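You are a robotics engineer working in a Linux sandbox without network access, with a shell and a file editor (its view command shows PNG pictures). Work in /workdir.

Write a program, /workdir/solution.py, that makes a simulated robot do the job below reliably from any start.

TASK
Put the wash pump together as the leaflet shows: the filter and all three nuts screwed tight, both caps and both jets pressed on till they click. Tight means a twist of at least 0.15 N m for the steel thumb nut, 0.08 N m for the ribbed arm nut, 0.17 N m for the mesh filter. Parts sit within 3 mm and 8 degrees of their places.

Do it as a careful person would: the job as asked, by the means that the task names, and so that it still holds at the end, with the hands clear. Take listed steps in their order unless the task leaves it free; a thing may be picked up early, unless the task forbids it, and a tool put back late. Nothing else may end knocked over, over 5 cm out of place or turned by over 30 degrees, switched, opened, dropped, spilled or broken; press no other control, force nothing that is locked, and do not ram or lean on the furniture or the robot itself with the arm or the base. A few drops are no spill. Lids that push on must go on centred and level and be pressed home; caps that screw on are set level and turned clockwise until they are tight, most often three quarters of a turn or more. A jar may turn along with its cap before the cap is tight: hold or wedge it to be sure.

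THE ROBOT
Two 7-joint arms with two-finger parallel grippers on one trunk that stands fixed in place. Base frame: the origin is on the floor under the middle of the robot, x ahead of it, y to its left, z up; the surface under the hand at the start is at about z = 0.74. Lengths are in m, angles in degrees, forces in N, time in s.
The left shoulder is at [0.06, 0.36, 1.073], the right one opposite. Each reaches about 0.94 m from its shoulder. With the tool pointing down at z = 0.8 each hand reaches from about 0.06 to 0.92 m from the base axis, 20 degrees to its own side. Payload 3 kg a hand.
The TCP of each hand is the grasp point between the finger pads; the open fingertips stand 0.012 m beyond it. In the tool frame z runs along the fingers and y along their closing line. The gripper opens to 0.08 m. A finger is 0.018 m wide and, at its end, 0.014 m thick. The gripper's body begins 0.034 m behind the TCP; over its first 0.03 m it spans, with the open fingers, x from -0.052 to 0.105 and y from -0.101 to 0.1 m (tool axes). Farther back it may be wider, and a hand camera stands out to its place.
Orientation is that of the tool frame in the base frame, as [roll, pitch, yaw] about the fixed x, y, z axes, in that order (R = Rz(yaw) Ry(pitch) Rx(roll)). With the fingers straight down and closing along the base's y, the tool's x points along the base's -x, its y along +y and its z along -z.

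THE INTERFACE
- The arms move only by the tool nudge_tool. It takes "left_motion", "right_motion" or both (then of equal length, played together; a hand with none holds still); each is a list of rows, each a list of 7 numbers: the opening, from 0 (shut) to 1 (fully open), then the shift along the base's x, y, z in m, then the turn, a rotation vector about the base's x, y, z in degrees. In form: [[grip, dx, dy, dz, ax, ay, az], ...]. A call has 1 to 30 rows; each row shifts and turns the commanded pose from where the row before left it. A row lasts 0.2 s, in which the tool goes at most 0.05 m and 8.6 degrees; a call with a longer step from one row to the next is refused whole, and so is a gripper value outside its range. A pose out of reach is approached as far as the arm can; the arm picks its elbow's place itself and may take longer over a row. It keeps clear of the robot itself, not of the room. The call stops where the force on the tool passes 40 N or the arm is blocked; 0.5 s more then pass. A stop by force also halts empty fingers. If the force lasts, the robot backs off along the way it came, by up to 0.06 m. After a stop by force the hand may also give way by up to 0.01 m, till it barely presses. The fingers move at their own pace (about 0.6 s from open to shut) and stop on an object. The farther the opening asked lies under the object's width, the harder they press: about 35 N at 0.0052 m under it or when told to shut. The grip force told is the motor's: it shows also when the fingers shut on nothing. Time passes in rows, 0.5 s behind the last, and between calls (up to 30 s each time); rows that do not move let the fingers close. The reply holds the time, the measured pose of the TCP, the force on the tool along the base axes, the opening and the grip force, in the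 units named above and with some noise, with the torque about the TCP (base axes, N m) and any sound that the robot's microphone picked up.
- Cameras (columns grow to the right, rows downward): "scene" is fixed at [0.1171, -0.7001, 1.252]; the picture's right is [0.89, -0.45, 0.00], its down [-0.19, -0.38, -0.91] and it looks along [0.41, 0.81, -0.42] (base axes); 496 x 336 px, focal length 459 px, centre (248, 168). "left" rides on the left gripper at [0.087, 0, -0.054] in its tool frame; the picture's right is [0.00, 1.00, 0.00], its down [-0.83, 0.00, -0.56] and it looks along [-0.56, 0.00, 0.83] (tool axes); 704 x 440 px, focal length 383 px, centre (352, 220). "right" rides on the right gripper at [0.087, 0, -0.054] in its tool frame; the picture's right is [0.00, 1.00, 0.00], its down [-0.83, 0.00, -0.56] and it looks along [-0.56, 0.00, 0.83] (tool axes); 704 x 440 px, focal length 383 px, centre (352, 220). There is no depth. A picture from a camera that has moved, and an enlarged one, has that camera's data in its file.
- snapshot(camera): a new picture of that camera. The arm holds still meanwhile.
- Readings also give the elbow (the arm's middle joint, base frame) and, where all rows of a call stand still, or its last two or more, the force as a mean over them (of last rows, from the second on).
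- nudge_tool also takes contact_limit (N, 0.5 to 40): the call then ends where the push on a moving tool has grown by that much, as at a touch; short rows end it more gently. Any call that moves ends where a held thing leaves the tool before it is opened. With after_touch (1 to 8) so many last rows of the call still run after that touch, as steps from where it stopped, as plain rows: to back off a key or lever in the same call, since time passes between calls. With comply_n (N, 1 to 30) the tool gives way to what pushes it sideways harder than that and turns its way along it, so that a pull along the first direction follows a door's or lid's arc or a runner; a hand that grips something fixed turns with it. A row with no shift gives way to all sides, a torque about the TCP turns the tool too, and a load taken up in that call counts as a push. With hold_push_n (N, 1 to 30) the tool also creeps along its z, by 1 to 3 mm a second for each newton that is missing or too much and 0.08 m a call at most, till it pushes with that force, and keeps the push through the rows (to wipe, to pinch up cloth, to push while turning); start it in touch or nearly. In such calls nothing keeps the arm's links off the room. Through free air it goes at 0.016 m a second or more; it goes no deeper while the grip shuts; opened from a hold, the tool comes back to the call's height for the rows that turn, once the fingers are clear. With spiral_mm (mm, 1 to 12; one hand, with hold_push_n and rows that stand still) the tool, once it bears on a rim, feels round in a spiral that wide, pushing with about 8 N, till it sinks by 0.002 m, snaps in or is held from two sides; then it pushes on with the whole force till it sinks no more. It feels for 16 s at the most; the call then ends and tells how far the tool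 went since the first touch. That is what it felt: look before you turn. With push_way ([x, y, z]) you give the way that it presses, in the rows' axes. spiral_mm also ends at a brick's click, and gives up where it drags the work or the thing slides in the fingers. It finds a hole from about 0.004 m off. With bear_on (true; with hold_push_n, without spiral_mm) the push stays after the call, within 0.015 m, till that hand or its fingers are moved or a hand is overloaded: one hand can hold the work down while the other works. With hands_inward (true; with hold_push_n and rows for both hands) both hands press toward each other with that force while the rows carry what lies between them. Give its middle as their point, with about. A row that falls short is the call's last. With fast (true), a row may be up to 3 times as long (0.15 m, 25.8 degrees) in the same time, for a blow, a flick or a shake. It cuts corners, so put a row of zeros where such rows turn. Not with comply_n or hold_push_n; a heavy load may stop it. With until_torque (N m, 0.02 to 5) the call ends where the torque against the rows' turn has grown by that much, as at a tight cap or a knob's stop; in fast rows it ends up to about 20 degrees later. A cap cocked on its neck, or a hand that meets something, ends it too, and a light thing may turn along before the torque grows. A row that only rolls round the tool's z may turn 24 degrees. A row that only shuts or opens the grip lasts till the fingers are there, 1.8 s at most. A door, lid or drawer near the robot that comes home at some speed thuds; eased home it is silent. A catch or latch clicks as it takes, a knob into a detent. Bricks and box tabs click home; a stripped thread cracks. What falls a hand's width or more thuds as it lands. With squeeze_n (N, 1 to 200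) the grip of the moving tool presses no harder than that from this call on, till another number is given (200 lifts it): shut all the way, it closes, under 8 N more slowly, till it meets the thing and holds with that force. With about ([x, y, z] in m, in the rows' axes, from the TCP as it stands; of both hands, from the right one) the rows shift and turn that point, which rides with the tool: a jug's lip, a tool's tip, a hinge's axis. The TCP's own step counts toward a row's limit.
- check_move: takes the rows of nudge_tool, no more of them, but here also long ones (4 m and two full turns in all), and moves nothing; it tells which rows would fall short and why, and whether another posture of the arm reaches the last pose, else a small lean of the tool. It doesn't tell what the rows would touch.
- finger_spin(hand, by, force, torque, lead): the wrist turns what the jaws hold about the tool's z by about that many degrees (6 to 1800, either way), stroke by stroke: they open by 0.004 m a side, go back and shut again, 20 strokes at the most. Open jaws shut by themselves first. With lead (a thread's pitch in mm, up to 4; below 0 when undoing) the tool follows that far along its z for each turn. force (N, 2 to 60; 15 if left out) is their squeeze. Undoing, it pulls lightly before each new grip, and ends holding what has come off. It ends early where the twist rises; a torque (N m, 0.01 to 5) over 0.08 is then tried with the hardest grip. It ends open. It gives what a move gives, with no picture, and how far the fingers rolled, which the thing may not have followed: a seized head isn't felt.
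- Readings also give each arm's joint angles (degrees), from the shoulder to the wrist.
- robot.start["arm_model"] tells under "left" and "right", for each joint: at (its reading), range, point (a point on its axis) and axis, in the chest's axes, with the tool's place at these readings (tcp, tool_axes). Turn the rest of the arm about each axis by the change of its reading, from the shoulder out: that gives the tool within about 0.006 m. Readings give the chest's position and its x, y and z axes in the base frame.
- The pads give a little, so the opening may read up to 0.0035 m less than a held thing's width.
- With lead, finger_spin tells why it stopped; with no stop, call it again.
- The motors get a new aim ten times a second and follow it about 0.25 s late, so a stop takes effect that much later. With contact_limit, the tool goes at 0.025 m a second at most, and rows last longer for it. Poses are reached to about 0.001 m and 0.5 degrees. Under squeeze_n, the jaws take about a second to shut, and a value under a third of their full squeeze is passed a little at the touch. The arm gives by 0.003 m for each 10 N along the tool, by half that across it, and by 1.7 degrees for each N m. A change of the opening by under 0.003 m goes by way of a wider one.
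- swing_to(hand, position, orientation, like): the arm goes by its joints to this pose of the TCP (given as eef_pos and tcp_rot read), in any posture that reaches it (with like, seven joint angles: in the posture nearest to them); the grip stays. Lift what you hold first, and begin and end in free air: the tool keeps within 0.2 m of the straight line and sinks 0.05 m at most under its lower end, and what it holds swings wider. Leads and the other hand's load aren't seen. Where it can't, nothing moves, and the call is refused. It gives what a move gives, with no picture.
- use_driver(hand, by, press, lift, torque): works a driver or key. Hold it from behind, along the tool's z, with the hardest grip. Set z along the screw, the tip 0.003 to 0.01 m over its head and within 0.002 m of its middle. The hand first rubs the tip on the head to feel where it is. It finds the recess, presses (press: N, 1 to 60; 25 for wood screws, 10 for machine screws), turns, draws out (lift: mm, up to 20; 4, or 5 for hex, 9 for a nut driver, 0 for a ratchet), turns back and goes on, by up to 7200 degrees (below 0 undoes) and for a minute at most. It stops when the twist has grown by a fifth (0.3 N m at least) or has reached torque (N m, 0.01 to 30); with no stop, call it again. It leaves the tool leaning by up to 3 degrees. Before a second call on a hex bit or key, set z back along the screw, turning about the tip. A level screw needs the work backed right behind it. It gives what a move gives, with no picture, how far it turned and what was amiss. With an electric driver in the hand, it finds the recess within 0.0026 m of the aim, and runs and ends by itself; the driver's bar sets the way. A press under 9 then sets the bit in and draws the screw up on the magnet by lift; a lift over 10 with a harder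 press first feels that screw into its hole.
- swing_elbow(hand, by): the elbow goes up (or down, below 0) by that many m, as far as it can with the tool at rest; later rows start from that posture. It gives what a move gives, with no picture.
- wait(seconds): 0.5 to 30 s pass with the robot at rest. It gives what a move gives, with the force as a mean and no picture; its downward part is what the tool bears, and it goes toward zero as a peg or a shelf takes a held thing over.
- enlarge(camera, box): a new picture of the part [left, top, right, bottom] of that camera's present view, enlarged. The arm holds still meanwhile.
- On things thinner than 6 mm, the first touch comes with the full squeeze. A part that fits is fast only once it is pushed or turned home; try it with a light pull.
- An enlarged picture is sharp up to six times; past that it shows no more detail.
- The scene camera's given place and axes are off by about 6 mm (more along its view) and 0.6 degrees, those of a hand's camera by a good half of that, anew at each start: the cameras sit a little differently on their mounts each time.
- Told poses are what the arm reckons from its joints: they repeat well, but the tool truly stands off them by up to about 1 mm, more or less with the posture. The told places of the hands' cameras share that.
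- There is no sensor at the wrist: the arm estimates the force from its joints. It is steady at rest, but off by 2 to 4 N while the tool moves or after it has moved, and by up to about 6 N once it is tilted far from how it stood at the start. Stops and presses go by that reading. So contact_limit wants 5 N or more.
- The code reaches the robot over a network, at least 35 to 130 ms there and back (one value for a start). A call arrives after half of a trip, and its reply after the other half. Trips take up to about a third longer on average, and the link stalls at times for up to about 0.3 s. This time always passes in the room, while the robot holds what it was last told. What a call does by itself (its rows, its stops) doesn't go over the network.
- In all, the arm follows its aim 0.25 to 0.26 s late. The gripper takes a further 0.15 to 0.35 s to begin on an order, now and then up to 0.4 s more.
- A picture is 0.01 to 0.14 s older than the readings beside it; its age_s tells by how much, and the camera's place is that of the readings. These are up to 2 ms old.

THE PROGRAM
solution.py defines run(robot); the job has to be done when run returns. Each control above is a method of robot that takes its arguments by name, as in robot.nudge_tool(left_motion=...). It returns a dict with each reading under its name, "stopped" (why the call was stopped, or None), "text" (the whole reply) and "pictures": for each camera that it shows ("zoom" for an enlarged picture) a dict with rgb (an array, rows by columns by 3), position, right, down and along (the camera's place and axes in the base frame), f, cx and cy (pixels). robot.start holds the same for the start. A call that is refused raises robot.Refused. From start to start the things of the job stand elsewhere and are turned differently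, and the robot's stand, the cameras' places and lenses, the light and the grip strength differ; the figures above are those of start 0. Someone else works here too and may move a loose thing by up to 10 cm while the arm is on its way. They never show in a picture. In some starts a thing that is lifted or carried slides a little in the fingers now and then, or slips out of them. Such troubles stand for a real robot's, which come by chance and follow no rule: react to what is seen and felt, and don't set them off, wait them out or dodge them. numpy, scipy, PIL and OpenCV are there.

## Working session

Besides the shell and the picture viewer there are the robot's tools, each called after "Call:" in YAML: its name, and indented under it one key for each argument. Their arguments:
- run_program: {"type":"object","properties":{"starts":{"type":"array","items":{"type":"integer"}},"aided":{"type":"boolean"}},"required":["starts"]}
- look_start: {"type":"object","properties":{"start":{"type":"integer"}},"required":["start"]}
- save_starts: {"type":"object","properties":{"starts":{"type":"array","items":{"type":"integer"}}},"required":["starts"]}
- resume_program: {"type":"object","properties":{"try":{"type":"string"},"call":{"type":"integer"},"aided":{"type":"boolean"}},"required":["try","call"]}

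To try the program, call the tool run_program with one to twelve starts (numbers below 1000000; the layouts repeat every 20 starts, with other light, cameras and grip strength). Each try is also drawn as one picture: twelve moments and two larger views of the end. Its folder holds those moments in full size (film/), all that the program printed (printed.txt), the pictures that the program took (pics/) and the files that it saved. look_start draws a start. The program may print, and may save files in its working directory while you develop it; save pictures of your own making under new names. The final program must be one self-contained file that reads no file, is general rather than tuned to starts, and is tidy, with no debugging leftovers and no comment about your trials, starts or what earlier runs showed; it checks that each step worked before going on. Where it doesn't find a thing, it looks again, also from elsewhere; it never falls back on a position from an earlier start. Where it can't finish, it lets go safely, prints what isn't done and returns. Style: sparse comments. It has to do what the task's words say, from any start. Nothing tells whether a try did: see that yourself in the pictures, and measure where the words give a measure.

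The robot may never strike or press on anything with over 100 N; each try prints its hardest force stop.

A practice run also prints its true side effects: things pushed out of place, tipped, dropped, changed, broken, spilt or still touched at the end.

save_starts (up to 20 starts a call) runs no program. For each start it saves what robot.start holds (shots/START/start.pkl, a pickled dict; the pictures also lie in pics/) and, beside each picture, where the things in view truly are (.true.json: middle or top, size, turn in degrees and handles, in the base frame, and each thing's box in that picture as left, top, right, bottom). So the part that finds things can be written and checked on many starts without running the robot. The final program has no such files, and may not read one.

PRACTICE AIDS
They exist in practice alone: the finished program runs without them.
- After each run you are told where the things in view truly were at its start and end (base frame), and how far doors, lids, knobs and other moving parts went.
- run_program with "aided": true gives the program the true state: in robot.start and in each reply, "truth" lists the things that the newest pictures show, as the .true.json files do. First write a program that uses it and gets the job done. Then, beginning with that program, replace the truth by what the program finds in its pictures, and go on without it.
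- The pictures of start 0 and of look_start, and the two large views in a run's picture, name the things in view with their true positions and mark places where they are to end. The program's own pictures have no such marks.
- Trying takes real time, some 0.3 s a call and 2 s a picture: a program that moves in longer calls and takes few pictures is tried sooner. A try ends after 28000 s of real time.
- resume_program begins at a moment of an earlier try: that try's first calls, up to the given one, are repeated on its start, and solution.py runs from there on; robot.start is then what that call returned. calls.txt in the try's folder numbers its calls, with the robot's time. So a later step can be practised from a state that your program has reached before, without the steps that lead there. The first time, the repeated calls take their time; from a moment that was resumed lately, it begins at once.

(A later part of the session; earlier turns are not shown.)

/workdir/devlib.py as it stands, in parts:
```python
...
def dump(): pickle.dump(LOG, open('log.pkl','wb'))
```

```bash
cd /workdir; head -26 runs/005_start0/printed.txt; ls runs/005_start0; python3 -c "
import pickle,numpy as np
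from scipy.spatial.transform import Rotation as Rot
np.set_printoptions(precision=4,suppress=True,linewidth=200)
L=pickle.load(open('runs/005_start0/log.pkl','rb'))
for e in L:
    if e['tag']!='full': continue
    R=Rot.from_euler('xyz',e['rot'],degrees=True).as_matrix(); c=e['pic']; p=np.array(e['pos'])
    print(e['hand'][0],R.T@(c['position']-p),R.T@c['along'],R.T@c['right'],c['age_s'])
"
```

```text
right 0 None [24.5, 35.4, 16.3, 96.0, 3.4, 65.4, 37.3] [ 0.2 -0.6  0.2] [ 0.  -0.1 -0. ]
right 0 None [31.8, 24.7, 12.1, 117.0, -7.8, 38.9, 48.8] [ 0.5 -1.2  0.1] [ 0.2 -0.  -0. ]
right 45 None [23.5, 25.1, 19.3, 117.7, -13.2, 39.2, 6.4] [ 0.3  1.  -1.2] [-0.1 -0.1  0. ]
right 90 None [15.1, 27.3, 26.7, 115.9, -18.6, 40.9, -36.5] [-0.6 -0.  -0.4] [-0.2 -0.   0. ]
right 135 None [8.3, 31.6, 34.1, 112.0, -25.2, 44.1, -78.0] [-0.1 -0.   0.6] [-0.3  0.1 -0. ]
right 180 None [3.0, 36.8, 41.4, 108.3, -32.3, 47.3, -118.7] [1.1 0.  0.3] [0.1 0.1 0.2]
right 90 None [2.7, 11.4, 34.4, 123.2, -8.7, 47.4, -47.5] [-0.4 -0.8  0.6] [ 0.2 -0.2 -0.1]
right 0 None [19.3, 10.0, 29.4, 124.3, -6.5, 46.8, 53.0] [ 0.  -0.3  0.2] [ 0.3 -0.1 -0.3]
right -45 None [27.6, 27.5, 17.4, 113.1, -12.0, 41.4, 97.4] [ 0.3 -0.1  0.6] [-0.1  0.1 -0.2]
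right -90 None [72.8, 32.5, -30.9, 109.4, 23.5, 44.4, 119.0] [-0.4  0.1 -0.5] [ 0.1  0.1 -0.2]
right -45 None [66.1, 28.2, -22.6, 113.4, 15.8, 41.0, 78.6] [ 0.7 -0.3 -0.1] [ 0.1 -0.4  0.3]
right 0 None [92.1, 21.6, -41.8, 136.0, -24.8, 14.0, 77.3] [0.2 0.3 0.7] [-0.3  0.1  0.3]
left 0 None [17.2, 25.9, 14.3, 110.9, 4.2, 61.4, 28.6] [ 0.1 -0.1 -0.6] [0.4 0.  0.1]
left 0 None [22.8, 15.5, 12.0, 131.6, -5.5, 33.2, 38.9] [1.  1.2 0. ] [-0.2  0.1 -0.1]
left 45 None [15.4, 15.5, 17.9, 132.1, -9.2, 33.5, -4.9] [-0.1 -0.3  0.3] [ 0.4 -0.1 -0.2]
left 90 None [7.2, 17.7, 24.4, 130.2, -12.0, 34.3, -49.5] [ 0.1  0.1 -0.8] [-0.3  0.3 -0.1]
left 135 None [1.0, 20.9, 30.7, 126.7, -18.4, 36.6, -90.1] [-0.1 -0.6  0.4] [ 0.4 -0.1 -0.1]
left 180 None [-5.7, 25.0, 38.5, 123.8, -24.2, 38.8, -131.0] [ 0.1  0.1 -0.2] [-0.3  0.3 -0.3]
left 90 None [-6.0, 1.0, 32.5, 134.6, -0.9, 44.4, -62.9] [-1.  -0.1  0.6] [-0.  -0.1 -0. ]
left 0 None [0.3, -3.4, 39.2, 139.0, 3.4, 43.6, 37.4] [ 0.7 -0.3  0.5] [-0.2 -0.   0.4]
left -45 None [5.1, 19.8, 30.5, 128.3, -17.6, 36.2, 93.6] [-0.2  0.7 -0.2] [0.6 0.1 0. ]
left -90 None [54.3, 19.5, -18.3, 126.1, 10.9, 35.2, 118.8] [-0.3  0.1  0.8] [-0.5 -0.3  0.6]
left -45 None [47.3, 17.4, -11.0, 128.7, 5.5, 34.7, 76.9] [ 0.4 -0.  -0.8] [ 0.3  0.1 -0.4]
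left 0 None [65.5, 8.7, -29.0, 146.9, -64.8, 11.6, 99.7] [0.4 1.  0.2] [-0.3 -0.1 -0.4]
[ 0.3820514  -0.16        0.87258093] clock: 94.6
left_eef_pos: [0.3985, 0.5002, 1.05]
calls.txt
film
film.png
log.pkl
pics
printed.txt
solution.py
r [ 0.0876  0.001  -0.0535] [-0.5626 -0.0008  0.8268] [-0.0007  1.      0.0005] 0.036
r [ 0.0877  0.0012 -0.0538] [-0.5627 -0.002   0.8266] [-0.001   1.      0.0017] 0.039
r [ 0.0865  0.0016 -0.0541] [-0.5623 -0.0012  0.8269] [-0.0014  1.      0.0006] 0.034
r [ 0.0855  0.0009 -0.054 ] [-0.5614 -0.0004  0.8275] [-0.0018  1.     -0.0007] 0.026
r [ 0.0849 -0.0001 -0.0537] [-0.5619 -0.0008  0.8271] [-0.0012  0.9999  0.0001] 0.034
r [ 0.0855 -0.0009 -0.0536] [-0.5632  0.0001  0.8263] [-0.0016  1.     -0.0013] 0.05
r [ 0.0853  0.001  -0.0539] [-0.5618 -0.0004  0.8273] [-0.0004  1.      0.0001] 0.047
r [ 0.0873  0.0012 -0.0539] [-0.5624 -0.0015  0.8269] [-0.0004  1.      0.0015] 0.027
r [ 0.0881 -0.     -0.054 ] [-0.5631 -0.0004  0.8264] [-0.0006  1.      0.0002] 0.026
r [ 0.0878 -0.0009 -0.054 ] [-0.563  -0.0007  0.8265] [-0.0018  1.     -0.0002] 0.052
r [ 0.088   0.0001 -0.054 ] [-0.5623 -0.0007  0.827 ] [-0.0016  1.     -0.0003] 0.044
r [ 0.0873  0.0013 -0.0545] [-0.5619 -0.0012  0.8272] [0.     1.     0.0015] 0.026
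l [ 0.0865 -0.     -0.0545] [-0.5621 -0.0008  0.8271] [-0.0012  1.      0.0003] 0.027
l [ 0.0864  0.0002 -0.0543] [-0.5627 -0.0013  0.8267] [-0.0009  1.      0.0011] 0.043
l [ 0.0863  0.0004 -0.0542] [-0.5633 -0.0005  0.8262] [-0.0001  1.      0.0004] 0.042
l [ 0.0867  0.0004 -0.0542] [-0.5632 -0.0011  0.8263] [-0.0007  1.      0.0008] 0.021
l [ 0.0873  0.0006 -0.0538] [-0.5632 -0.0009  0.8265] [-0.0014  1.      0.    ] 0.02
l [ 0.0872 -0.0001 -0.0543] [-0.5625 -0.0003  0.8268] [-0.0018  1.     -0.0008] 0.032
l [ 0.0868  0.0005 -0.0543] [-0.5635 -0.0003  0.826 ] [-0.001   1.     -0.0003] 0.046
l [ 0.086   0.0002 -0.0542] [-0.5624 -0.0007  0.8268] [-0.0006  1.      0.0005] 0.017
l [ 0.0861 -0.0005 -0.0541] [-0.5621 -0.0012  0.8271] [-0.0008  1.      0.0009] 0.023
l [ 0.0865 -0.0006 -0.0543] [-0.5614 -0.0008  0.8275] [-0.0017  1.     -0.0001] 0.015
l [ 0.0861 -0.0002 -0.0542] [-0.5625 -0.0009  0.8268] [-0.0011  1.      0.0003] 0.031
l [ 0.0858  0.0002 -0.0541] [-0.5625 -0.0021  0.8269] [-0.0015  1.      0.0015] 0.033
```

```bash
mkdir -p /workdir/dev; cd /workdir/dev; cat > meas.py <<'E'
import numpy as np, cv2, pickle
from scipy.spatial.transform import Rotation as Rot
from scipy.optimize import least_squares
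np.set_printoptions(precision=4,suppress=True,linewidth=200)
def rz(a): return Rot.from_euler('z', a, degrees=True).as_matrix()
class Cam:
    def __init__(s,pic):
        s.p=np.array(pic['position'],float); M=np.stack([pic['right'],pic['down'],pic['along']],1)
        u,_,vt=np.linalg.svd(M); s.R=u@vt; s.f=pic['f']; s.c=np.array([pic['cx'],pic['cy']],float); s.rgb=pic['rgb']
        s.img=cv2.GaussianBlur(pic['rgb'].astype(np.float32),(0,0),0.7)
    def corr(s,x):
        import copy; c=copy.copy(s); c.p=s.p+s.R@(np.array(x[:3])*1e-3); c.R=s.R@Rot.from_rotvec(np.radians(x[3:6])).as_matrix(); return c
    def proj(s,P):
        d=(P-s.p)@s.R; return s.c-0.5+s.f*d[...,:2]/d[...,2:3]
def edges(cam,P,T,L,thr=2.5):
    uv=cam.proj(P); t=cam.proj(P+T*1e-4)-uv; t/=np.linalg.norm(t,axis=1,keepdims=True)+1e-12; n=np.stack([t[:,1],-t[:,0]],1)
    s=np.arange(-L-1,L+1.01,0.5); prof=0
    for k in (-1.5,0,1.5):
        g=(uv+k*t)[:,None]+s[None,:,None]*n[:,None]
        prof=prof+cv2.remap(cam.img,g[...,0].astype(np.float32),g[...,1].astype(np.float32),cv2.INTER_LINEAR,borderMode=cv2.BORDER_REPLICATE)/3
    G=np.linalg.norm(prof[:,2:]-prof[:,:-2],axis=2); s=s[1:-1]
    pk=(G[:,1:-1]>=G[:,:-2])&(G[:,1:-1]>G[:,2:])&(G[:,1:-1]>thr)
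    sc=np.where(pk,np.sqrt(G[:,1:-1])*np.exp(-0.5*(s[1:-1]/(0.6*L))**2),0); k=sc.argmax(1)+1; i=np.arange(len(k))
    a,b,c=G[i,k-1],G[i,k],G[i,k+1]; d=s[k]+0.25*(a-c)/np.minimum(a-2*b+c,-1e-6)
    h,w=cam.img.shape[:2]
    ok=(sc.max(1)>0)&(uv[:,0]>3)&(uv[:,0]<w-4)&(uv[:,1]>3)&(uv[:,1]<h-4)
    return uv+d[:,None]*n,n,ok
def circ(x,y,z,r,n=60,a0=0,a1=360):
    a=np.radians(a0+(a1-a0)*(np.arange(n)+.5)/n); return np.stack([x+r*np.cos(a),y+r*np.sin(a),z+0*a],1),np.stack([-np.sin(a),np.cos(a),0*a],1)
def seg(A,B,n=20):
    A=np.array(A,float);B=np.array(B,float);t=(np.arange(n)+.5)/n; return A+t[:,None]*(B-A),np.tile((B-A)/np.linalg.norm(B-A),(n,1))
def cat(L): return np.vstack([l[0] for l in L]),np.vstack([l[1] for l in L])
def draw(cam,P,sc=2,col=(255,0,0),im=None):
    if im is None: im=cv2.resize(cam.rgb,None,fx=sc,fy=sc,interpolation=cv2.INTER_CUBIC)
    for u,v in (cam.proj(P)+0.5)*sc-0.5:
        if abs(u)<1e4 and abs(v)<1e4: cv2.circle(im,(int(round(u*16)),int(round(v*16))),10,col,-1,cv2.LINE_AA,4)
    return im
def save(f,im,flip=True): cv2.imwrite(f,np.ascontiguousarray(im[::-1,::-1,::-1] if flip else im[:,:,::-1]))
E
cat > h1.py <<'E'
from meas import *
L=pickle.load(open('../runs/005_start0/log.pkl','rb'))
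full=[e for e in L if e['tag']=='full' and e['hand']=='right']
names='X Y yaw H a b cx cy cr sx sy sr vx vy vz vr vi'.split()
g=np.array([504,53.6,-87,29,95,65,-35,0,29,55,-22,27,62,42,37,12,9.])
def model(g):
    X,Y,yaw,H,a,b,cx,cy,cr,sx,sy,sr,vx,vy,vz,vr,vi=g
    P,T=cat([circ(cx,cy,H,cr),circ(sx,sy,H,sr),circ(vx,vy,vz,vr,30),circ(vx,vy,vz,vi,30),seg((-85,b,H),(85,b,H),30),seg((-85,-b,H),(85,-b,H),30),seg((a,-55,H),(a,55,H)),seg((-a,-55,H),(-a,55,H))])
    R=rz(yaw); return (P@R.T+[X,Y,740])*1e-3,T@R.T
cams=[Cam(e['pic']) for e in full]
x=np.r_[g,np.zeros(6)]
for Lr in (12,8,6,4,3,2,2):
    P,T=model(x[:-6]); obs=[edges(c.corr(x[-6:]),P,T,Lr) for c in cams]
    def res(x):
        P,T=model(x[:-6]); return np.concatenate([((c.corr(x[-6:]).proj(P)-o[0])*o[1]).sum(1)[o[2]] for c,o in zip(cams,obs)])
    r=least_squares(res,x,loss='cauchy',f_scale=Lr/4); x=r.x; print(Lr,np.median(abs(r.fun)),len(r.fun))
print(dict(zip(names,np.round(x,2).tolist())),x[-6:])
pickle.dump(x,open('h1.pkl','wb'))
P,T=model(x[:-6])
save('/tmp/a.png',np.vstack([draw(cams[i].corr(x[-6:]),P)[100:800] for i in (1,4)]))
E
python3 h1.py
```

```text
12 0.6316238912813641 3230
8 0.46660470395143155 3321
6 0.44304714654116367 3326
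4 0.4258585106066024 3325
3 0.4213273218831708 3312
2 0.39351943274883755 3245
2 0.38874659040199766 3236
{'X': 501.01, 'Y': 54.42, 'yaw': -86.62, 'H': 30.15, 'a': 94.65, 'b': 62.6, 'cx': -34.74, 'cy': -0.04, 'cr': 28.93, 'sx': 55.46, 'sy': -24.32, 'sr': 26.89, 'vx': 63.39, 'vy': 42.51, 'vz': 36.01, 'vr': 10.22, 'vi': 9.03} [-0.3558 -2.8111 -0.293   0.1893  0.4652  0.1826]
```

View /tmp/a.png

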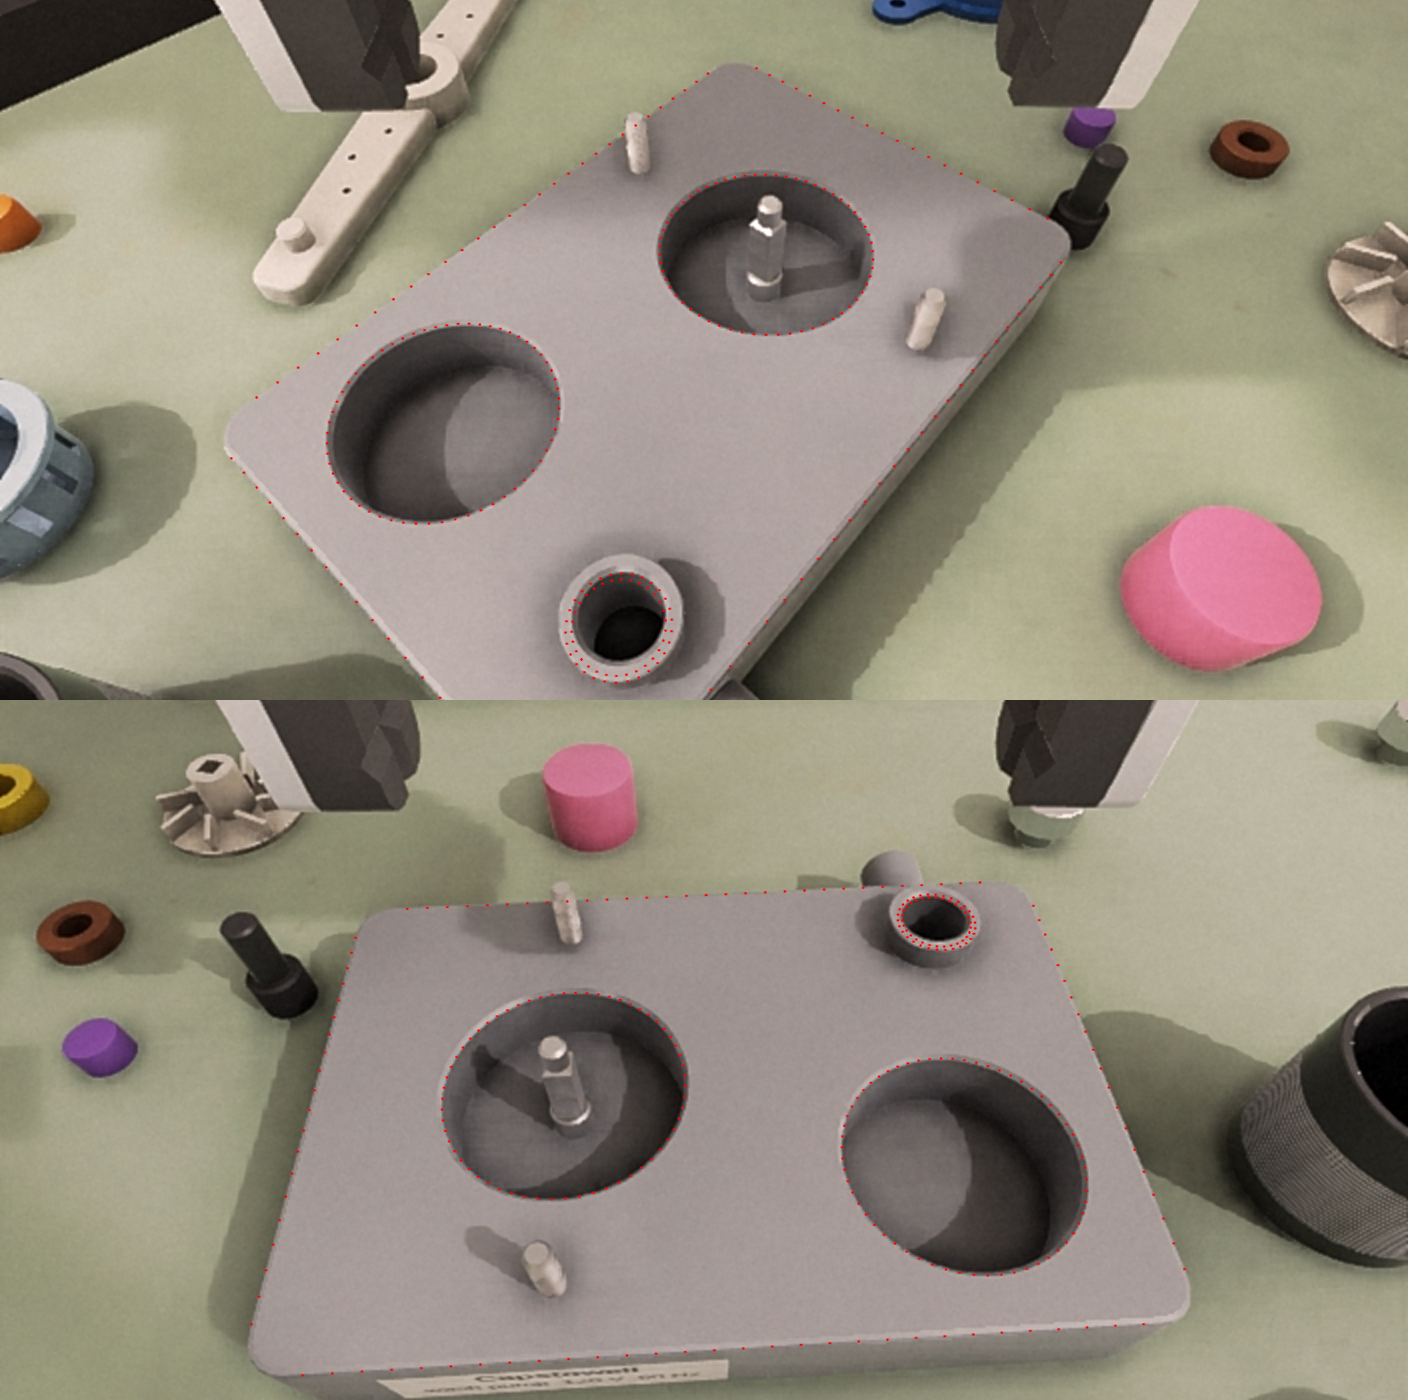

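```bash
cd /workdir/dev; cat > shapes.py <<'E'
from meas import *
def lathe_edges(prof, eye, at=(0,0), step=2.0, frozen=None):
    """prof open polyline of (r,z) mm. returns P,T (mm) with a fixed number of points."""
    out=[]; ex,ey=eye[0]-at[0],eye[1]-at[1]; rho=np.hypot(ex,ey); ph=np.arctan2(ey,ex)
    for r,z in prof:
        if r>0.01: out.append(circ(at[0],at[1],z,r,72))
    for (r1,z1),(r2,z2) in zip(prof[:-1],prof[1:]):
        if abs(z2-z1)<0.01 or min(r1,r2)<0.01: continue
        c=(r1+(r2-r1)/(z2-z1)*(eye[2]-z1))/rho
        for sg in (1,-1):
            a=ph+sg*np.arccos(np.clip(c,-1,1))
            P,T=seg((at[0]+r1*np.cos(a),at[1]+r1*np.sin(a),z1),(at[0]+r2*np.cos(a),at[1]+r2*np.sin(a),z2),12)
            if abs(c)>=1 or abs(z2-z1)<1.6: P=P*0+[at[0],at[1],-50]
            out.append((P,T))
    return cat(out)
def lathe_inside(prof,at=(0,0)):
    pr=np.array(prof,float); k=20; z0=pr[:,1].min()-1
    im=np.zeros((int((pr[:,1].max()-z0+2)*k),int((pr[:,0].max()+2)*k)),np.uint8)
    cv2.fillPoly(im,[np.round((pr-[0,z0])*k).astype(np.int32)],1); im=cv2.erode(im,np.ones((3,3),np.uint8))
    def f(P):
        r=np.hypot(P[...,0]-at[0],P[...,1]-at[1])*k; z=(P[...,2]-z0)*k
        return im[np.clip(np.round(z).astype(int),0,im.shape[0]-1),np.clip(np.round(r).astype(int),0,im.shape[1]-1)]>0
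    return f
S=np.r_[np.arange(0.3,4,0.3),np.arange(4,40,1.0),np.arange(40,130,3)]
def visible(P,eye,inside):
    d=eye-P; d/=np.linalg.norm(d,axis=1,keepdims=True); Q=P[:,None]+S[None,:,None]*d[:,None]
    return ~inside(Q).any(1)&(P[:,2]>-1)
def outline(pts,z,step=3):
    pts=np.array(pts,float); return cat([seg((*a,z),(*b,z),14) for a,b in zip(pts,np.roll(pts,-1,0))])
def fit(cams,make,x,names,pose,Ls,extra=None,verbose=True,mask=None):
    """make(x)->(edgefun(eye), inside); pose(x,i)->(cam, origin mm, yaw)"""
    x=np.array(x,float)
    def pts(x,i,m):
        cam,o,yaw=pose(x,i); R=rz(yaw); eye=(cam.p*1e3-o)@R; P,T=m(eye); return cam,P,T,eye,(P@R.T+o)*1e-3,T@R.T
    for Lr in Ls:
        m,ins=make(x,True); obs=[]
        for i in range(len(cams)):
            cam,P,T,eye,W,TW=pts(x,i,m); Lpx=max(1.0,Lr*cam.f/np.linalg.norm(eye))
            q,n,ok=edges(cam,W,TW,Lpx); ok&=visible(P,eye,ins)
            if mask: ok&=mask(cam,q)
            obs.append((q,n,ok,np.linalg.norm(eye)/cam.f))
        x0=x.copy()
        def res(x):
            m,_=make(x,False); r=[]
            for i,(q,n,ok,k) in enumerate(obs):
                cam,P,T,eye,W,TW=pts(x,i,m); r.append(((cam.proj(W[ok])-q[ok])*n[ok]).sum(1)*k)
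            return np.concatenate(r+[0.03*(x-x0)])
        r=least_squares(res,x,loss='cauchy',f_scale=Lr/3,max_nfev=6,diff_step=None,x_scale=1); x=r.x
    if verbose: print('med mm %.3f n %d'%(np.median(abs(r.fun)),len(r.fun)),' '.join('%s=%.2f'%(n,v) for n,v in zip(names,x)))
    def show(i,sc=1):
        m,ins=make(x,True); cam,P,T,eye,W,TW=pts(x,i,m); return draw(cam,W[visible(P,eye,ins)],sc)
    return x,show
E
cat > h2.py <<'E'
from shapes import *
L=pickle.load(open('../runs/005_start0/log.pkl','rb'))
names='a b c cr cc cd sx sy sr sc sd vx vy vz vr vi vc vci ty tz tr tc hz hr hc hb hbz hs hsz'.split()
g0=[95,63,1,28.5,1,18,55,-24,26.5,1,18,63,42,36,12,8.5,.6,.8,48,48,3,.8,44,3.2,.8,5,9,3.5,37]
def make(x,full):
    a,b,c,cr,cc,cd,sx,sy,sr,sc,sd,vx,vy,vz,vr,vi,vc,vci,ty,tz,tr,tc,hz,hr,hc,hb,hbz,hs,hsz=x[:len(names)]
    H=30
    lat=[([(vi,20),(vi,vz-vci),(vi+vci,vz),(vr-vc,vz),(vr,vz-vc),(vr,H)],(vx,vy)),
         ([(0,H),(tr,H),(tr,tz-tc),(tr-tc,tz),(0,tz)],(-35,ty)),([(0,H),(tr,H),(tr,tz-tc),(tr-tc,tz),(0,tz)],(-35,-ty)),
         ([(0,hsz),(hr,hsz),(hr,hz-hc),(hr-hc,hz),(0,hz)],(-35,0)),([(0,H-cd),(hb,H-cd),(hb,H-cd+hbz),(0,H-cd+hbz)],(-35,0))]
    def m(eye):
        o=[lathe_edges(p,eye,at) for p,at in lat]
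        o+=[circ(-35,0,H,cr+cc,120),circ(-35,0,H-cc,cr,120),circ(-35,0,H-cd,cr,120),circ(sx,sy,H,sr+sc,120),circ(sx,sy,H-sc,sr,120),circ(sx,sy,H-sd,sr,120)]
        for k,z in ((0,H-c),(c,H)):
            o+=[seg((-85,s*(b-k),z),(85,s*(b-k),z),80) for s in (1,-1)]+[seg((s*(a-k),-53,z),(s*(a-k),53,z),50) for s in (1,-1)]
        o+=[seg((-35+s*hs,t*hs,H-cd+hbz),(-35+s*hs,t*hs,hsz),20) for s in (1,-1) for t in (1,-1)]+[outline([(-35+hs,hs),(-35-hs,hs),(-35-hs,-hs),(-35+hs,-hs)],hsz)]
        return cat(o)
    if not full: return m,None
    F=[lathe_inside(p,at) for p,at in lat]
    def ins(P):
        X,Y,Z=P[...,0],P[...,1],P[...,2]; e=0.05
        I=(abs(X)<a-e)&(abs(Y)<b-e)&(Z<H-e)&(abs(X)+Z<a+H-c-e)&(abs(Y)+Z<b+H-c-e)
        for x_,y_,r,ch,d in ((-35,0,cr,cc,cd),(sx,sy,sr,sc,sd),(vx,vy,vi,0,20)):
            I&=~((np.hypot(X-x_,Y-y_)<r+e+np.maximum(0,Z-H+ch))&(Z>H-d-e))
        for f in F: I|=f(P)
        I|=(abs(X+35)<hs-e)&(abs(Y)<hs-e)&(Z<hsz-e)
        return I
    return m,ins
if __name__=='__main__':
    E=[e for e in L if e['hand']=='right']; keys=[]; 
    E=[e for e in E if any(f['tag']=='zoom' and f['pos']==e['pos'] for f in E)]
    for e in E:
        if e['pos'] not in keys: keys.append(e['pos'])
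    cams=[Cam(e['pic']) for e in E]; gi=[keys.index(e['pos']) for e in E]; n=len(names)
    x1=pickle.load(open('h1.pkl','rb'))
    x=np.r_[g0,np.tile(x1[-6:],len(keys))]
    pose=lambda x,i:(cams[i].corr(x[n+6*gi[i]:n+6*gi[i]+6]),np.array([501.0,54.4,740]),-86.62)
    def mk(x,full):
        x=x.copy(); x[0]=95; return make(x,full)
    x,show=fit(cams,mk,x,names,pose,[1.5,1,0.7,0.5,0.4,0.3])
    print(x[n:].reshape(-1,6)); pickle.dump(x,open('h2.pkl','wb'))
    save('/tmp/a.png',np.vstack([np.hstack([show(i),show(i+1)]) for i in (1,4,7)]))
E
time python3 h2.py
```

```text
Traceback (most recent call last):
  File "/workdir/dev/h2.py", line 40, in <module>
    x,show=fit(cams,mk,x,names,pose,[1.5,1,0.7,0.5,0.4,0.3])
           ~~~^^^^^^^^^^^^^^^^^^^^^^^^^^^^^^^^^^^^^^^^^^^^^^
  File "/workdir/dev/shapes.py", line 48, in fit
    r=least_squares(res,x,loss='cauchy',f_scale=Lr/3,max_nfev=6,diff_step=None,x_scale=1); x=r.x
  File "/workdir/dev/shapes.py", line 46, in res
    cam,P,T,eye,W,TW=pts(x,i,m); r.append(((cam.proj(W[ok])-q[ok])*n[ok]).sum(1)*k)
                                                     ~^^^^
IndexError: boolean index did not match indexed array along axis 0; size of axis is 2840 but size of corresponding boolean axis is 2864

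real	1m8.365s
user	1m13.159s
sys	0m0.522s
```

View /tmp/a.png

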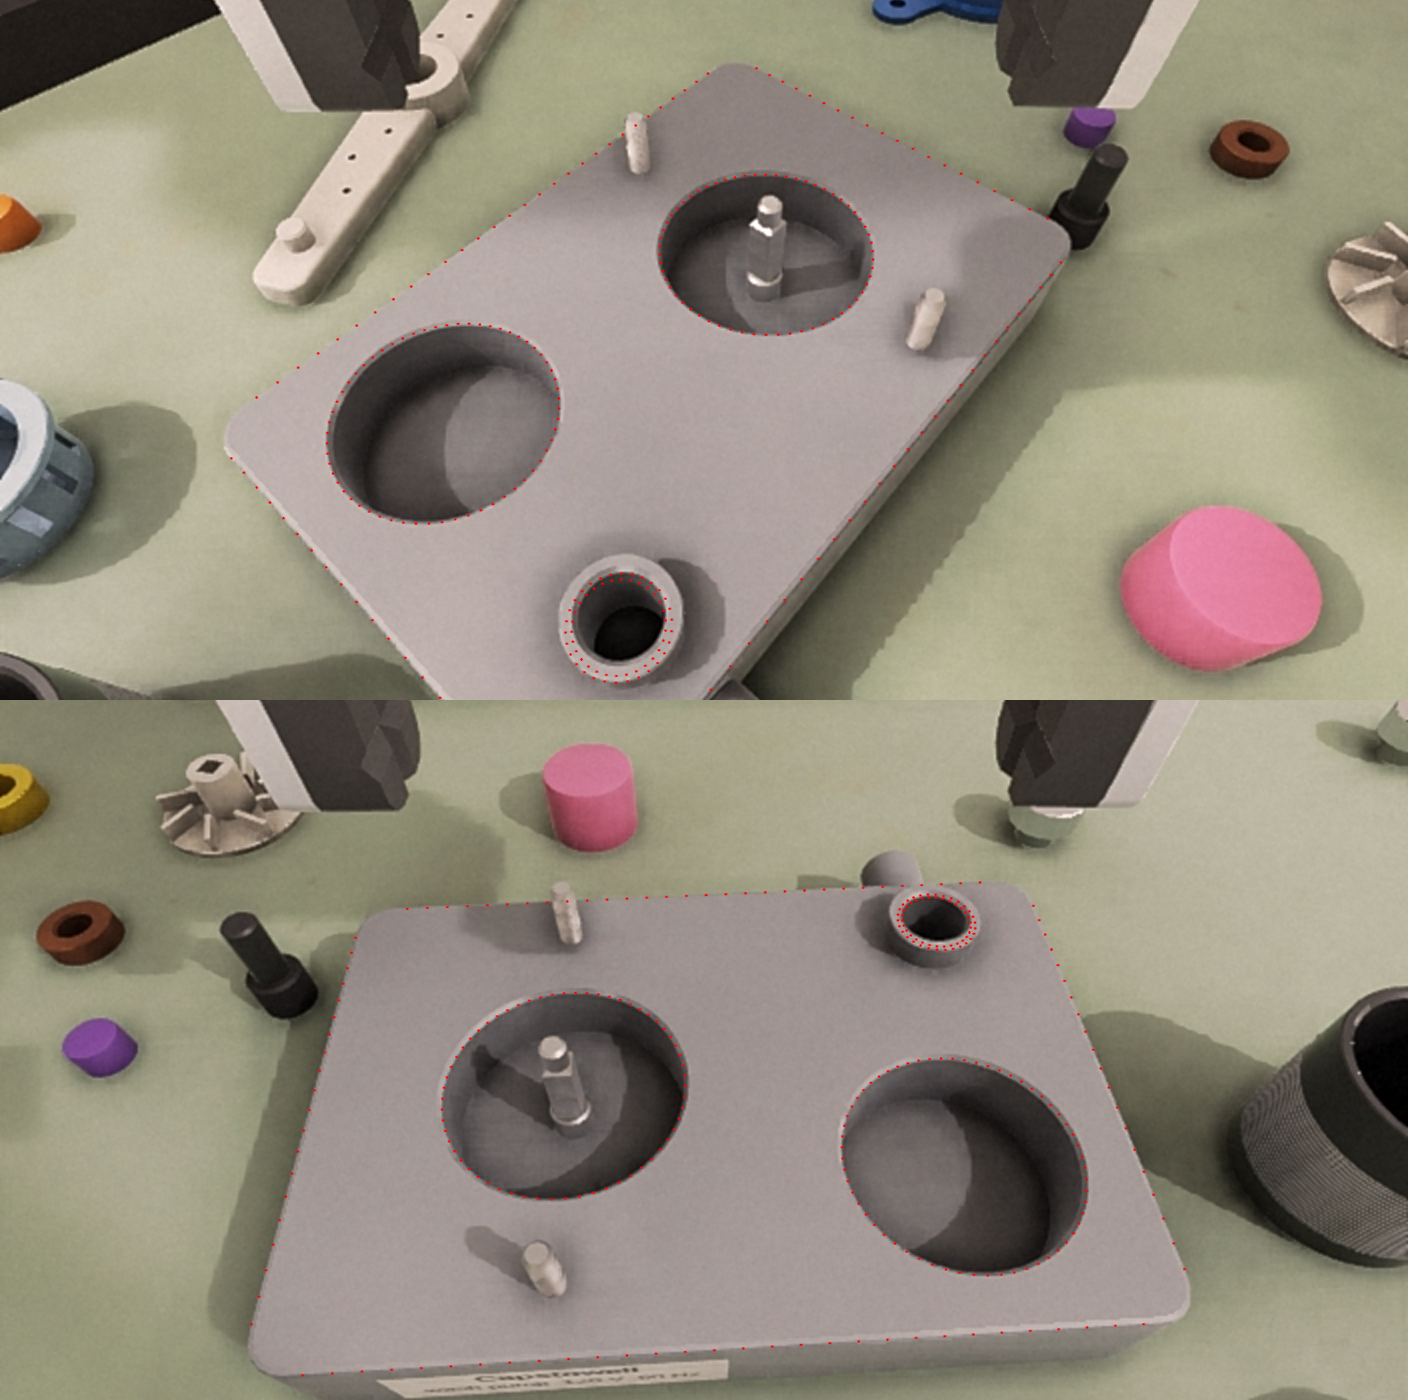

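```bash
cd /workdir/dev; python3 - <<'E'
s=open('shapes.py').read()
s=s.replace("if abs(z2-z1)<0.01 or min(r1,r2)<0.01: continue","if z2==z1 or min(r1,r2)==0: continue").replace("if r>0.01:","if r!=0:")
s=s.replace("def fit(cams,make,x,names,pose,Ls,extra=None,verbose=True,mask=None):","def fit(cams,make,x,names,pose,Ls,fixed=(),verbose=True,mask=None):")
s=s.replace("""        r=least_squares(res,x,loss='cauchy',f_scale=Lr/3,max_nfev=6,diff_step=None,x_scale=1); x=r.x
""","""        free=[k for k in range(len(x)) if k>=len(names) or names[k] not in fixed]
        r0=res(x); J=np.stack([(res(x+1e-3*np.eye(len(x))[k])-r0)/1e-3 for k in free],1); d=np.zeros(len(free))
        for _ in range(8):
            w=1/(1+((r0+J@d)/(Lr/3))**2); d=-np.linalg.solve(J.T@(J*w[:,None]),J.T@(w*r0))
        x[free]+=d
        class r: fun=r0+J@d
""")
open('shapes.py','w').write(s)
s=open('h2.py').read()
s=s.replace("""x,show=fit(cams,mk,x,names,pose,[1.5,1,0.7,0.5,0.4,0.3])""","""x,show=fit(cams,mk,x,names,pose,[2.5,2,1.5,1,0.7,0.5],fixed='a c cc sc vc vci tc hc'.split())
    x,show=fit(cams,mk,x,names,pose,[0.5,0.4,0.4,0.3,0.3],fixed=['a'])""")
open('h2.py','w').write(s)
E
export OPENBLAS_NUM_THREADS=1; time python3 h2.py
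```

```text
med mm 0.135 n 23371 a=95.00 b=63.17 c=1.00 cr=28.86 cc=1.00 cd=17.94 sx=54.83 sy=-23.89 sr=26.43 sc=1.00 sd=19.88 vx=61.87 vy=41.96 vz=38.06 vr=11.99 vi=8.43 vc=0.60 vci=0.80 ty=47.93 tz=47.90 tr=2.85 tc=0.80 hz=45.51 hr=3.69 hc=0.80 hb=5.02 hbz=7.21 hs=3.33 hsz=38.88
med mm 0.094 n 23509 a=95.00 b=62.89 c=0.31 cr=29.03 cc=0.99 cd=17.95 sx=55.28 sy=-24.02 sr=26.57 sc=1.02 sd=20.01 vx=62.30 vy=42.16 vz=38.06 vr=12.03 vi=8.42 vc=0.37 vci=1.03 ty=48.17 tz=48.07 tr=2.81 tc=0.72 hz=45.72 hr=3.46 hc=0.44 hb=5.05 hbz=7.29 hs=3.34 hsz=38.94
[[-0.6456 -2.8175 -0.3241  0.2467  0.511   0.1063]
 [-0.5061 -3.1696 -0.3866  0.2129  0.4988  0.1304]
 [-0.3465 -3.2858 -0.3866  0.1996  0.469   0.1335]
 [ 0.0949 -3.4529 -0.533   0.1703  0.3107  0.1073]
 [-0.5699 -3.1208 -0.7428  0.2196  0.5061  0.1783]
 [-0.4916 -3.1101 -0.7786  0.2486  0.4714  0.1457]
 [-0.525  -3.4666 -0.8822  0.1483  0.4666  0.1117]]
real	0m34.177s
user	0m33.789s
sys	0m0.397s
```

View /tmp/a.png

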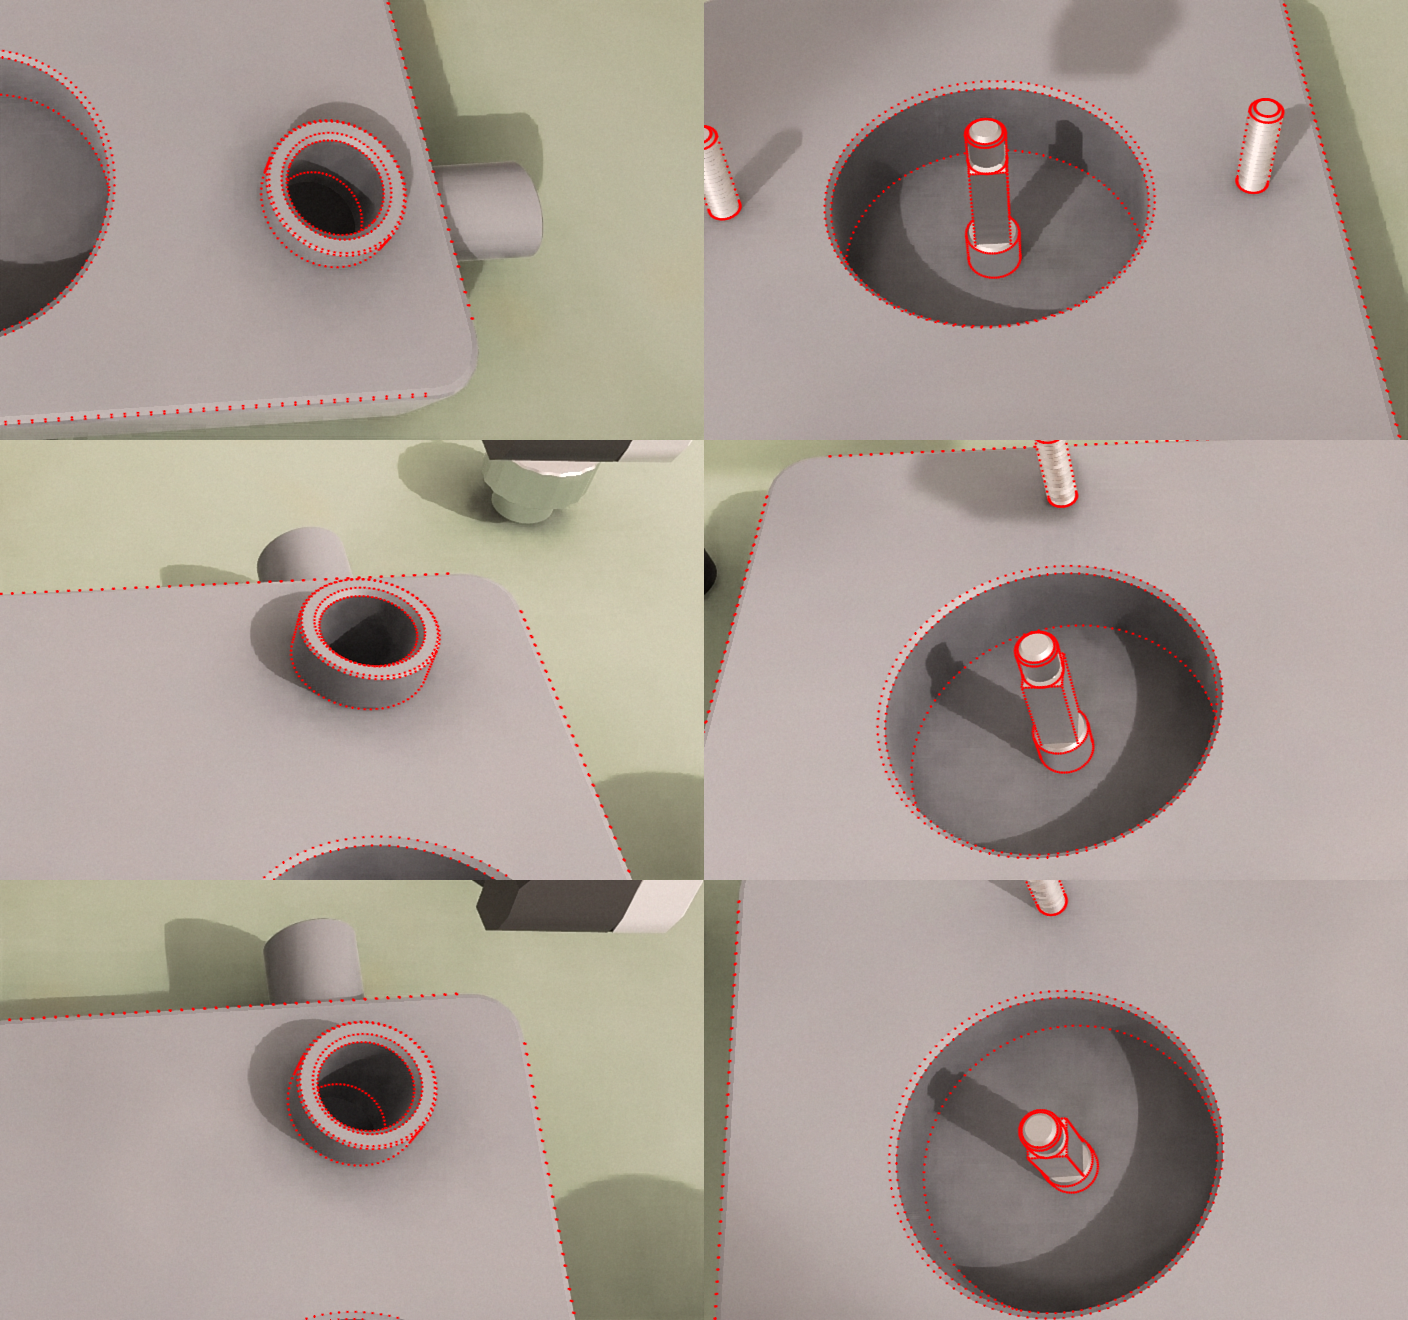

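```bash
cd /workdir/dev; cat > h3.py <<'E'
from h2 import *
g=np.array([95,63,1.5,29,1,18,55,-24,26.4,1,20,62,42,38,12,8.4,.5,1,48,48,2.9,.7,45.6,3.4,.6,5,7.2,3.4,39])
n=len(names)
NOM=np.stack([[0,1,0],[-.8268,0,-.5625],[-.5625,0,.8268]],1)
out={}
for hand,x0 in (('right',[-0.5,-3.1,-0.4,0.21,0.5,0.13]),('left',[0]*6)):
    rows=[]
    for e in [e for e in L if e['hand']==hand and e['tag']=='full']:
        cam=Cam(e['pic']); pose=lambda x,i:(cam.corr(x),np.array([501.0,54.4,740]),-86.62)
        m=make(g,True)
        x,show=fit([cam],lambda x,f:m,x0,[],pose,[5,4,3,2,1.2,0.8,0.6,0.5,0.5],verbose=False); x0=x
        c=cam.corr(x); Rt=Rot.from_euler('xyz',e['rot'],degrees=True).as_matrix(); p=np.array(e['pos'])
        # position of housing centre in camera frame is well determined
        rows.append((e,cam,c,Rt,p))
    C=np.array([0.501,0.0544,0.77])
    for H in ('tool','cam'):
        def res(x):
            r=[]
            for e,cam,c,Rt,p in rows:
                if H=='tool': R0=Rt@NOM; p0=p+Rt@[.087,0,-.054]
                else: R0,p0=cam.R,cam.p
                R1=R0@Rot.from_rotvec(x[3:6]*1e-3*17.45).as_matrix(); p1=p0+R0@x[:3]*1e-3
                Cw=p1+R1@(c.R.T@(C-c.p)); w=Rot.from_matrix(R1@c.R.T).as_rotvec(degrees=True)
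                r.append(np.r_[(Cw-C)*1e3-x[6:9],(w-x[9:12])*2])
            return np.array(r)
        r=least_squares(lambda x:res(x).ravel(),np.zeros(12)); R=res(r.x); R[:,3:]/=2
        print(hand,H,r.x,'rms',R.std(0)); out[hand,H]=r.x
        if 1: print(np.round(R,2))
pickle.dump(out,open('h3.pkl','wb'))
E
export OPENBLAS_NUM_THREADS=1; time python3 h3.py
```

```text
right tool [-0.4056 -2.7217  0.4623  0.2572  0.4529  0.0012  1.0223 -1.0075  0.0824 -0.0505 -0.0092  0.2009] rms [0.142  0.0629 0.1741 0.0887 0.0855 0.0375]
[[-0.1   0.02  0.15  0.04 -0.09 -0.03]
 [-0.04  0.01  0.33  0.03  0.08 -0.02]
 [ 0.21  0.02 -0.05 -0.05 -0.02  0.04]
 [-0.03 -0.01  0.11  0.03 -0.05  0.03]
 [-0.11 -0.08  0.05  0.03  0.16 -0.01]
 [ 0.17 -0.06  0.24  0.12 -0.12  0.  ]
 [ 0.03  0.01 -0.31 -0.02  0.11  0.03]
 [ 0.11  0.1  -0.07 -0.2   0.04 -0.09]
 [ 0.16 -0.13 -0.12 -0.07 -0.11 -0.04]
 [-0.31  0.01 -0.15  0.09 -0.03  0.03]
 [ 0.02  0.09 -0.13 -0.1  -0.03  0.05]
 [-0.09  0.01 -0.05  0.1   0.05  0.01]]
right cam [-0.4276 -2.9267 -0.0396  0.2562  0.4837 -0.0337  0.0086  0.0006  0.2773 -0.0988 -0.0071  0.1845] rms [0.1528 0.1399 0.1936 0.0864 0.0828 0.0284]
[[-0.16 -0.06  0.1   0.07 -0.1  -0.  ]
 [-0.13 -0.06  0.26 -0.01  0.06 -0.02]
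 [ 0.13  0.05  0.13 -0.03 -0.04  0.02]
 [ 0.08 -0.15  0.08  0.   -0.   -0.01]
 [-0.09  0.14 -0.27  0.06  0.13 -0.02]
 [ 0.   -0.28  0.1   0.09 -0.07 -0.03]
 [ 0.05  0.02 -0.5  -0.02  0.11  0.06]
 [ 0.33  0.02 -0.03 -0.23  0.04 -0.05]
 [ 0.13 -0.16  0.07 -0.05 -0.14 -0.01]
 [-0.21  0.17  0.01  0.1  -0.05 -0.  ]
 [ 0.04  0.19 -0.06 -0.02 -0.04  0.01]
 [-0.17  0.11  0.09  0.06  0.09  0.04]]
left tool [ 0.2967  0.6508 -4.2964 -0.156   0.8604 -0.9344  0.547  -1.5088  1.3988 -0.2455  0.0417  1.2499] rms [0.4704 0.8426 0.9869 0.4098 0.2949 0.0549]
[[-0.38  2.61  3.23 -1.28  0.91  0.16]
 [ 0.13 -0.62 -0.3   0.29 -0.07 -0.03]
 [-0.31 -0.76 -0.58  0.15 -0.26 -0.05]
 [-0.39 -0.31 -0.19  0.12 -0.1  -0.05]
 [-0.55  0.   -0.08  0.02  0.02 -0.03]
 [-0.18  0.03 -0.39  0.12 -0.06 -0.  ]
 [ 0.86 -0.5  -0.57 -0.12 -0.06 -0.01]
 [ 0.36  0.33 -0.23  0.17  0.06  0.02]
 [ 0.34 -0.3  -0.08  0.25 -0.26 -0.04]
 [ 0.52  0.06 -0.37  0.21  0.05  0.02]
 [ 0.32 -0.45 -0.28  0.24 -0.24 -0.  ]
 [-0.73 -0.09 -0.16 -0.18  0.01  0.01]]
left cam [ 0.566   0.8307 -5.0764 -0.1368  0.8251 -0.8743  1.0902 -1.4899  2.3449 -0.2889  0.0532  1.1196] rms [0.5096 0.8438 1.02   0.41   0.3082 0.0562]
[[-0.47  2.58  3.37 -1.29  0.95  0.17]
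 [-0.12 -0.56 -0.26  0.28 -0.07 -0.01]
 [-0.17 -0.78 -0.51  0.15 -0.28  0.01]
 [-0.61 -0.37 -0.18  0.13 -0.07 -0.03]
 [-0.32  0.01 -0.39  0.05  0.03 -0.05]
 [-0.17  0.03 -0.32  0.11 -0.09 -0.04]
 [ 0.84 -0.65 -0.26 -0.13 -0.09 -0.01]
 [ 0.44  0.42 -0.35  0.19  0.07  0.04]
 [ 0.52 -0.38 -0.31  0.23 -0.27 -0.02]
 [ 0.56  0.04 -0.39  0.16  0.05 -0.01]
 [ 0.37 -0.2  -0.32  0.26 -0.25 -0.  ]
 [-0.86 -0.16 -0.08 -0.14  0.02 -0.04]]
real	0m11.342s
user	0m10.813s
sys	0m0.532s
```

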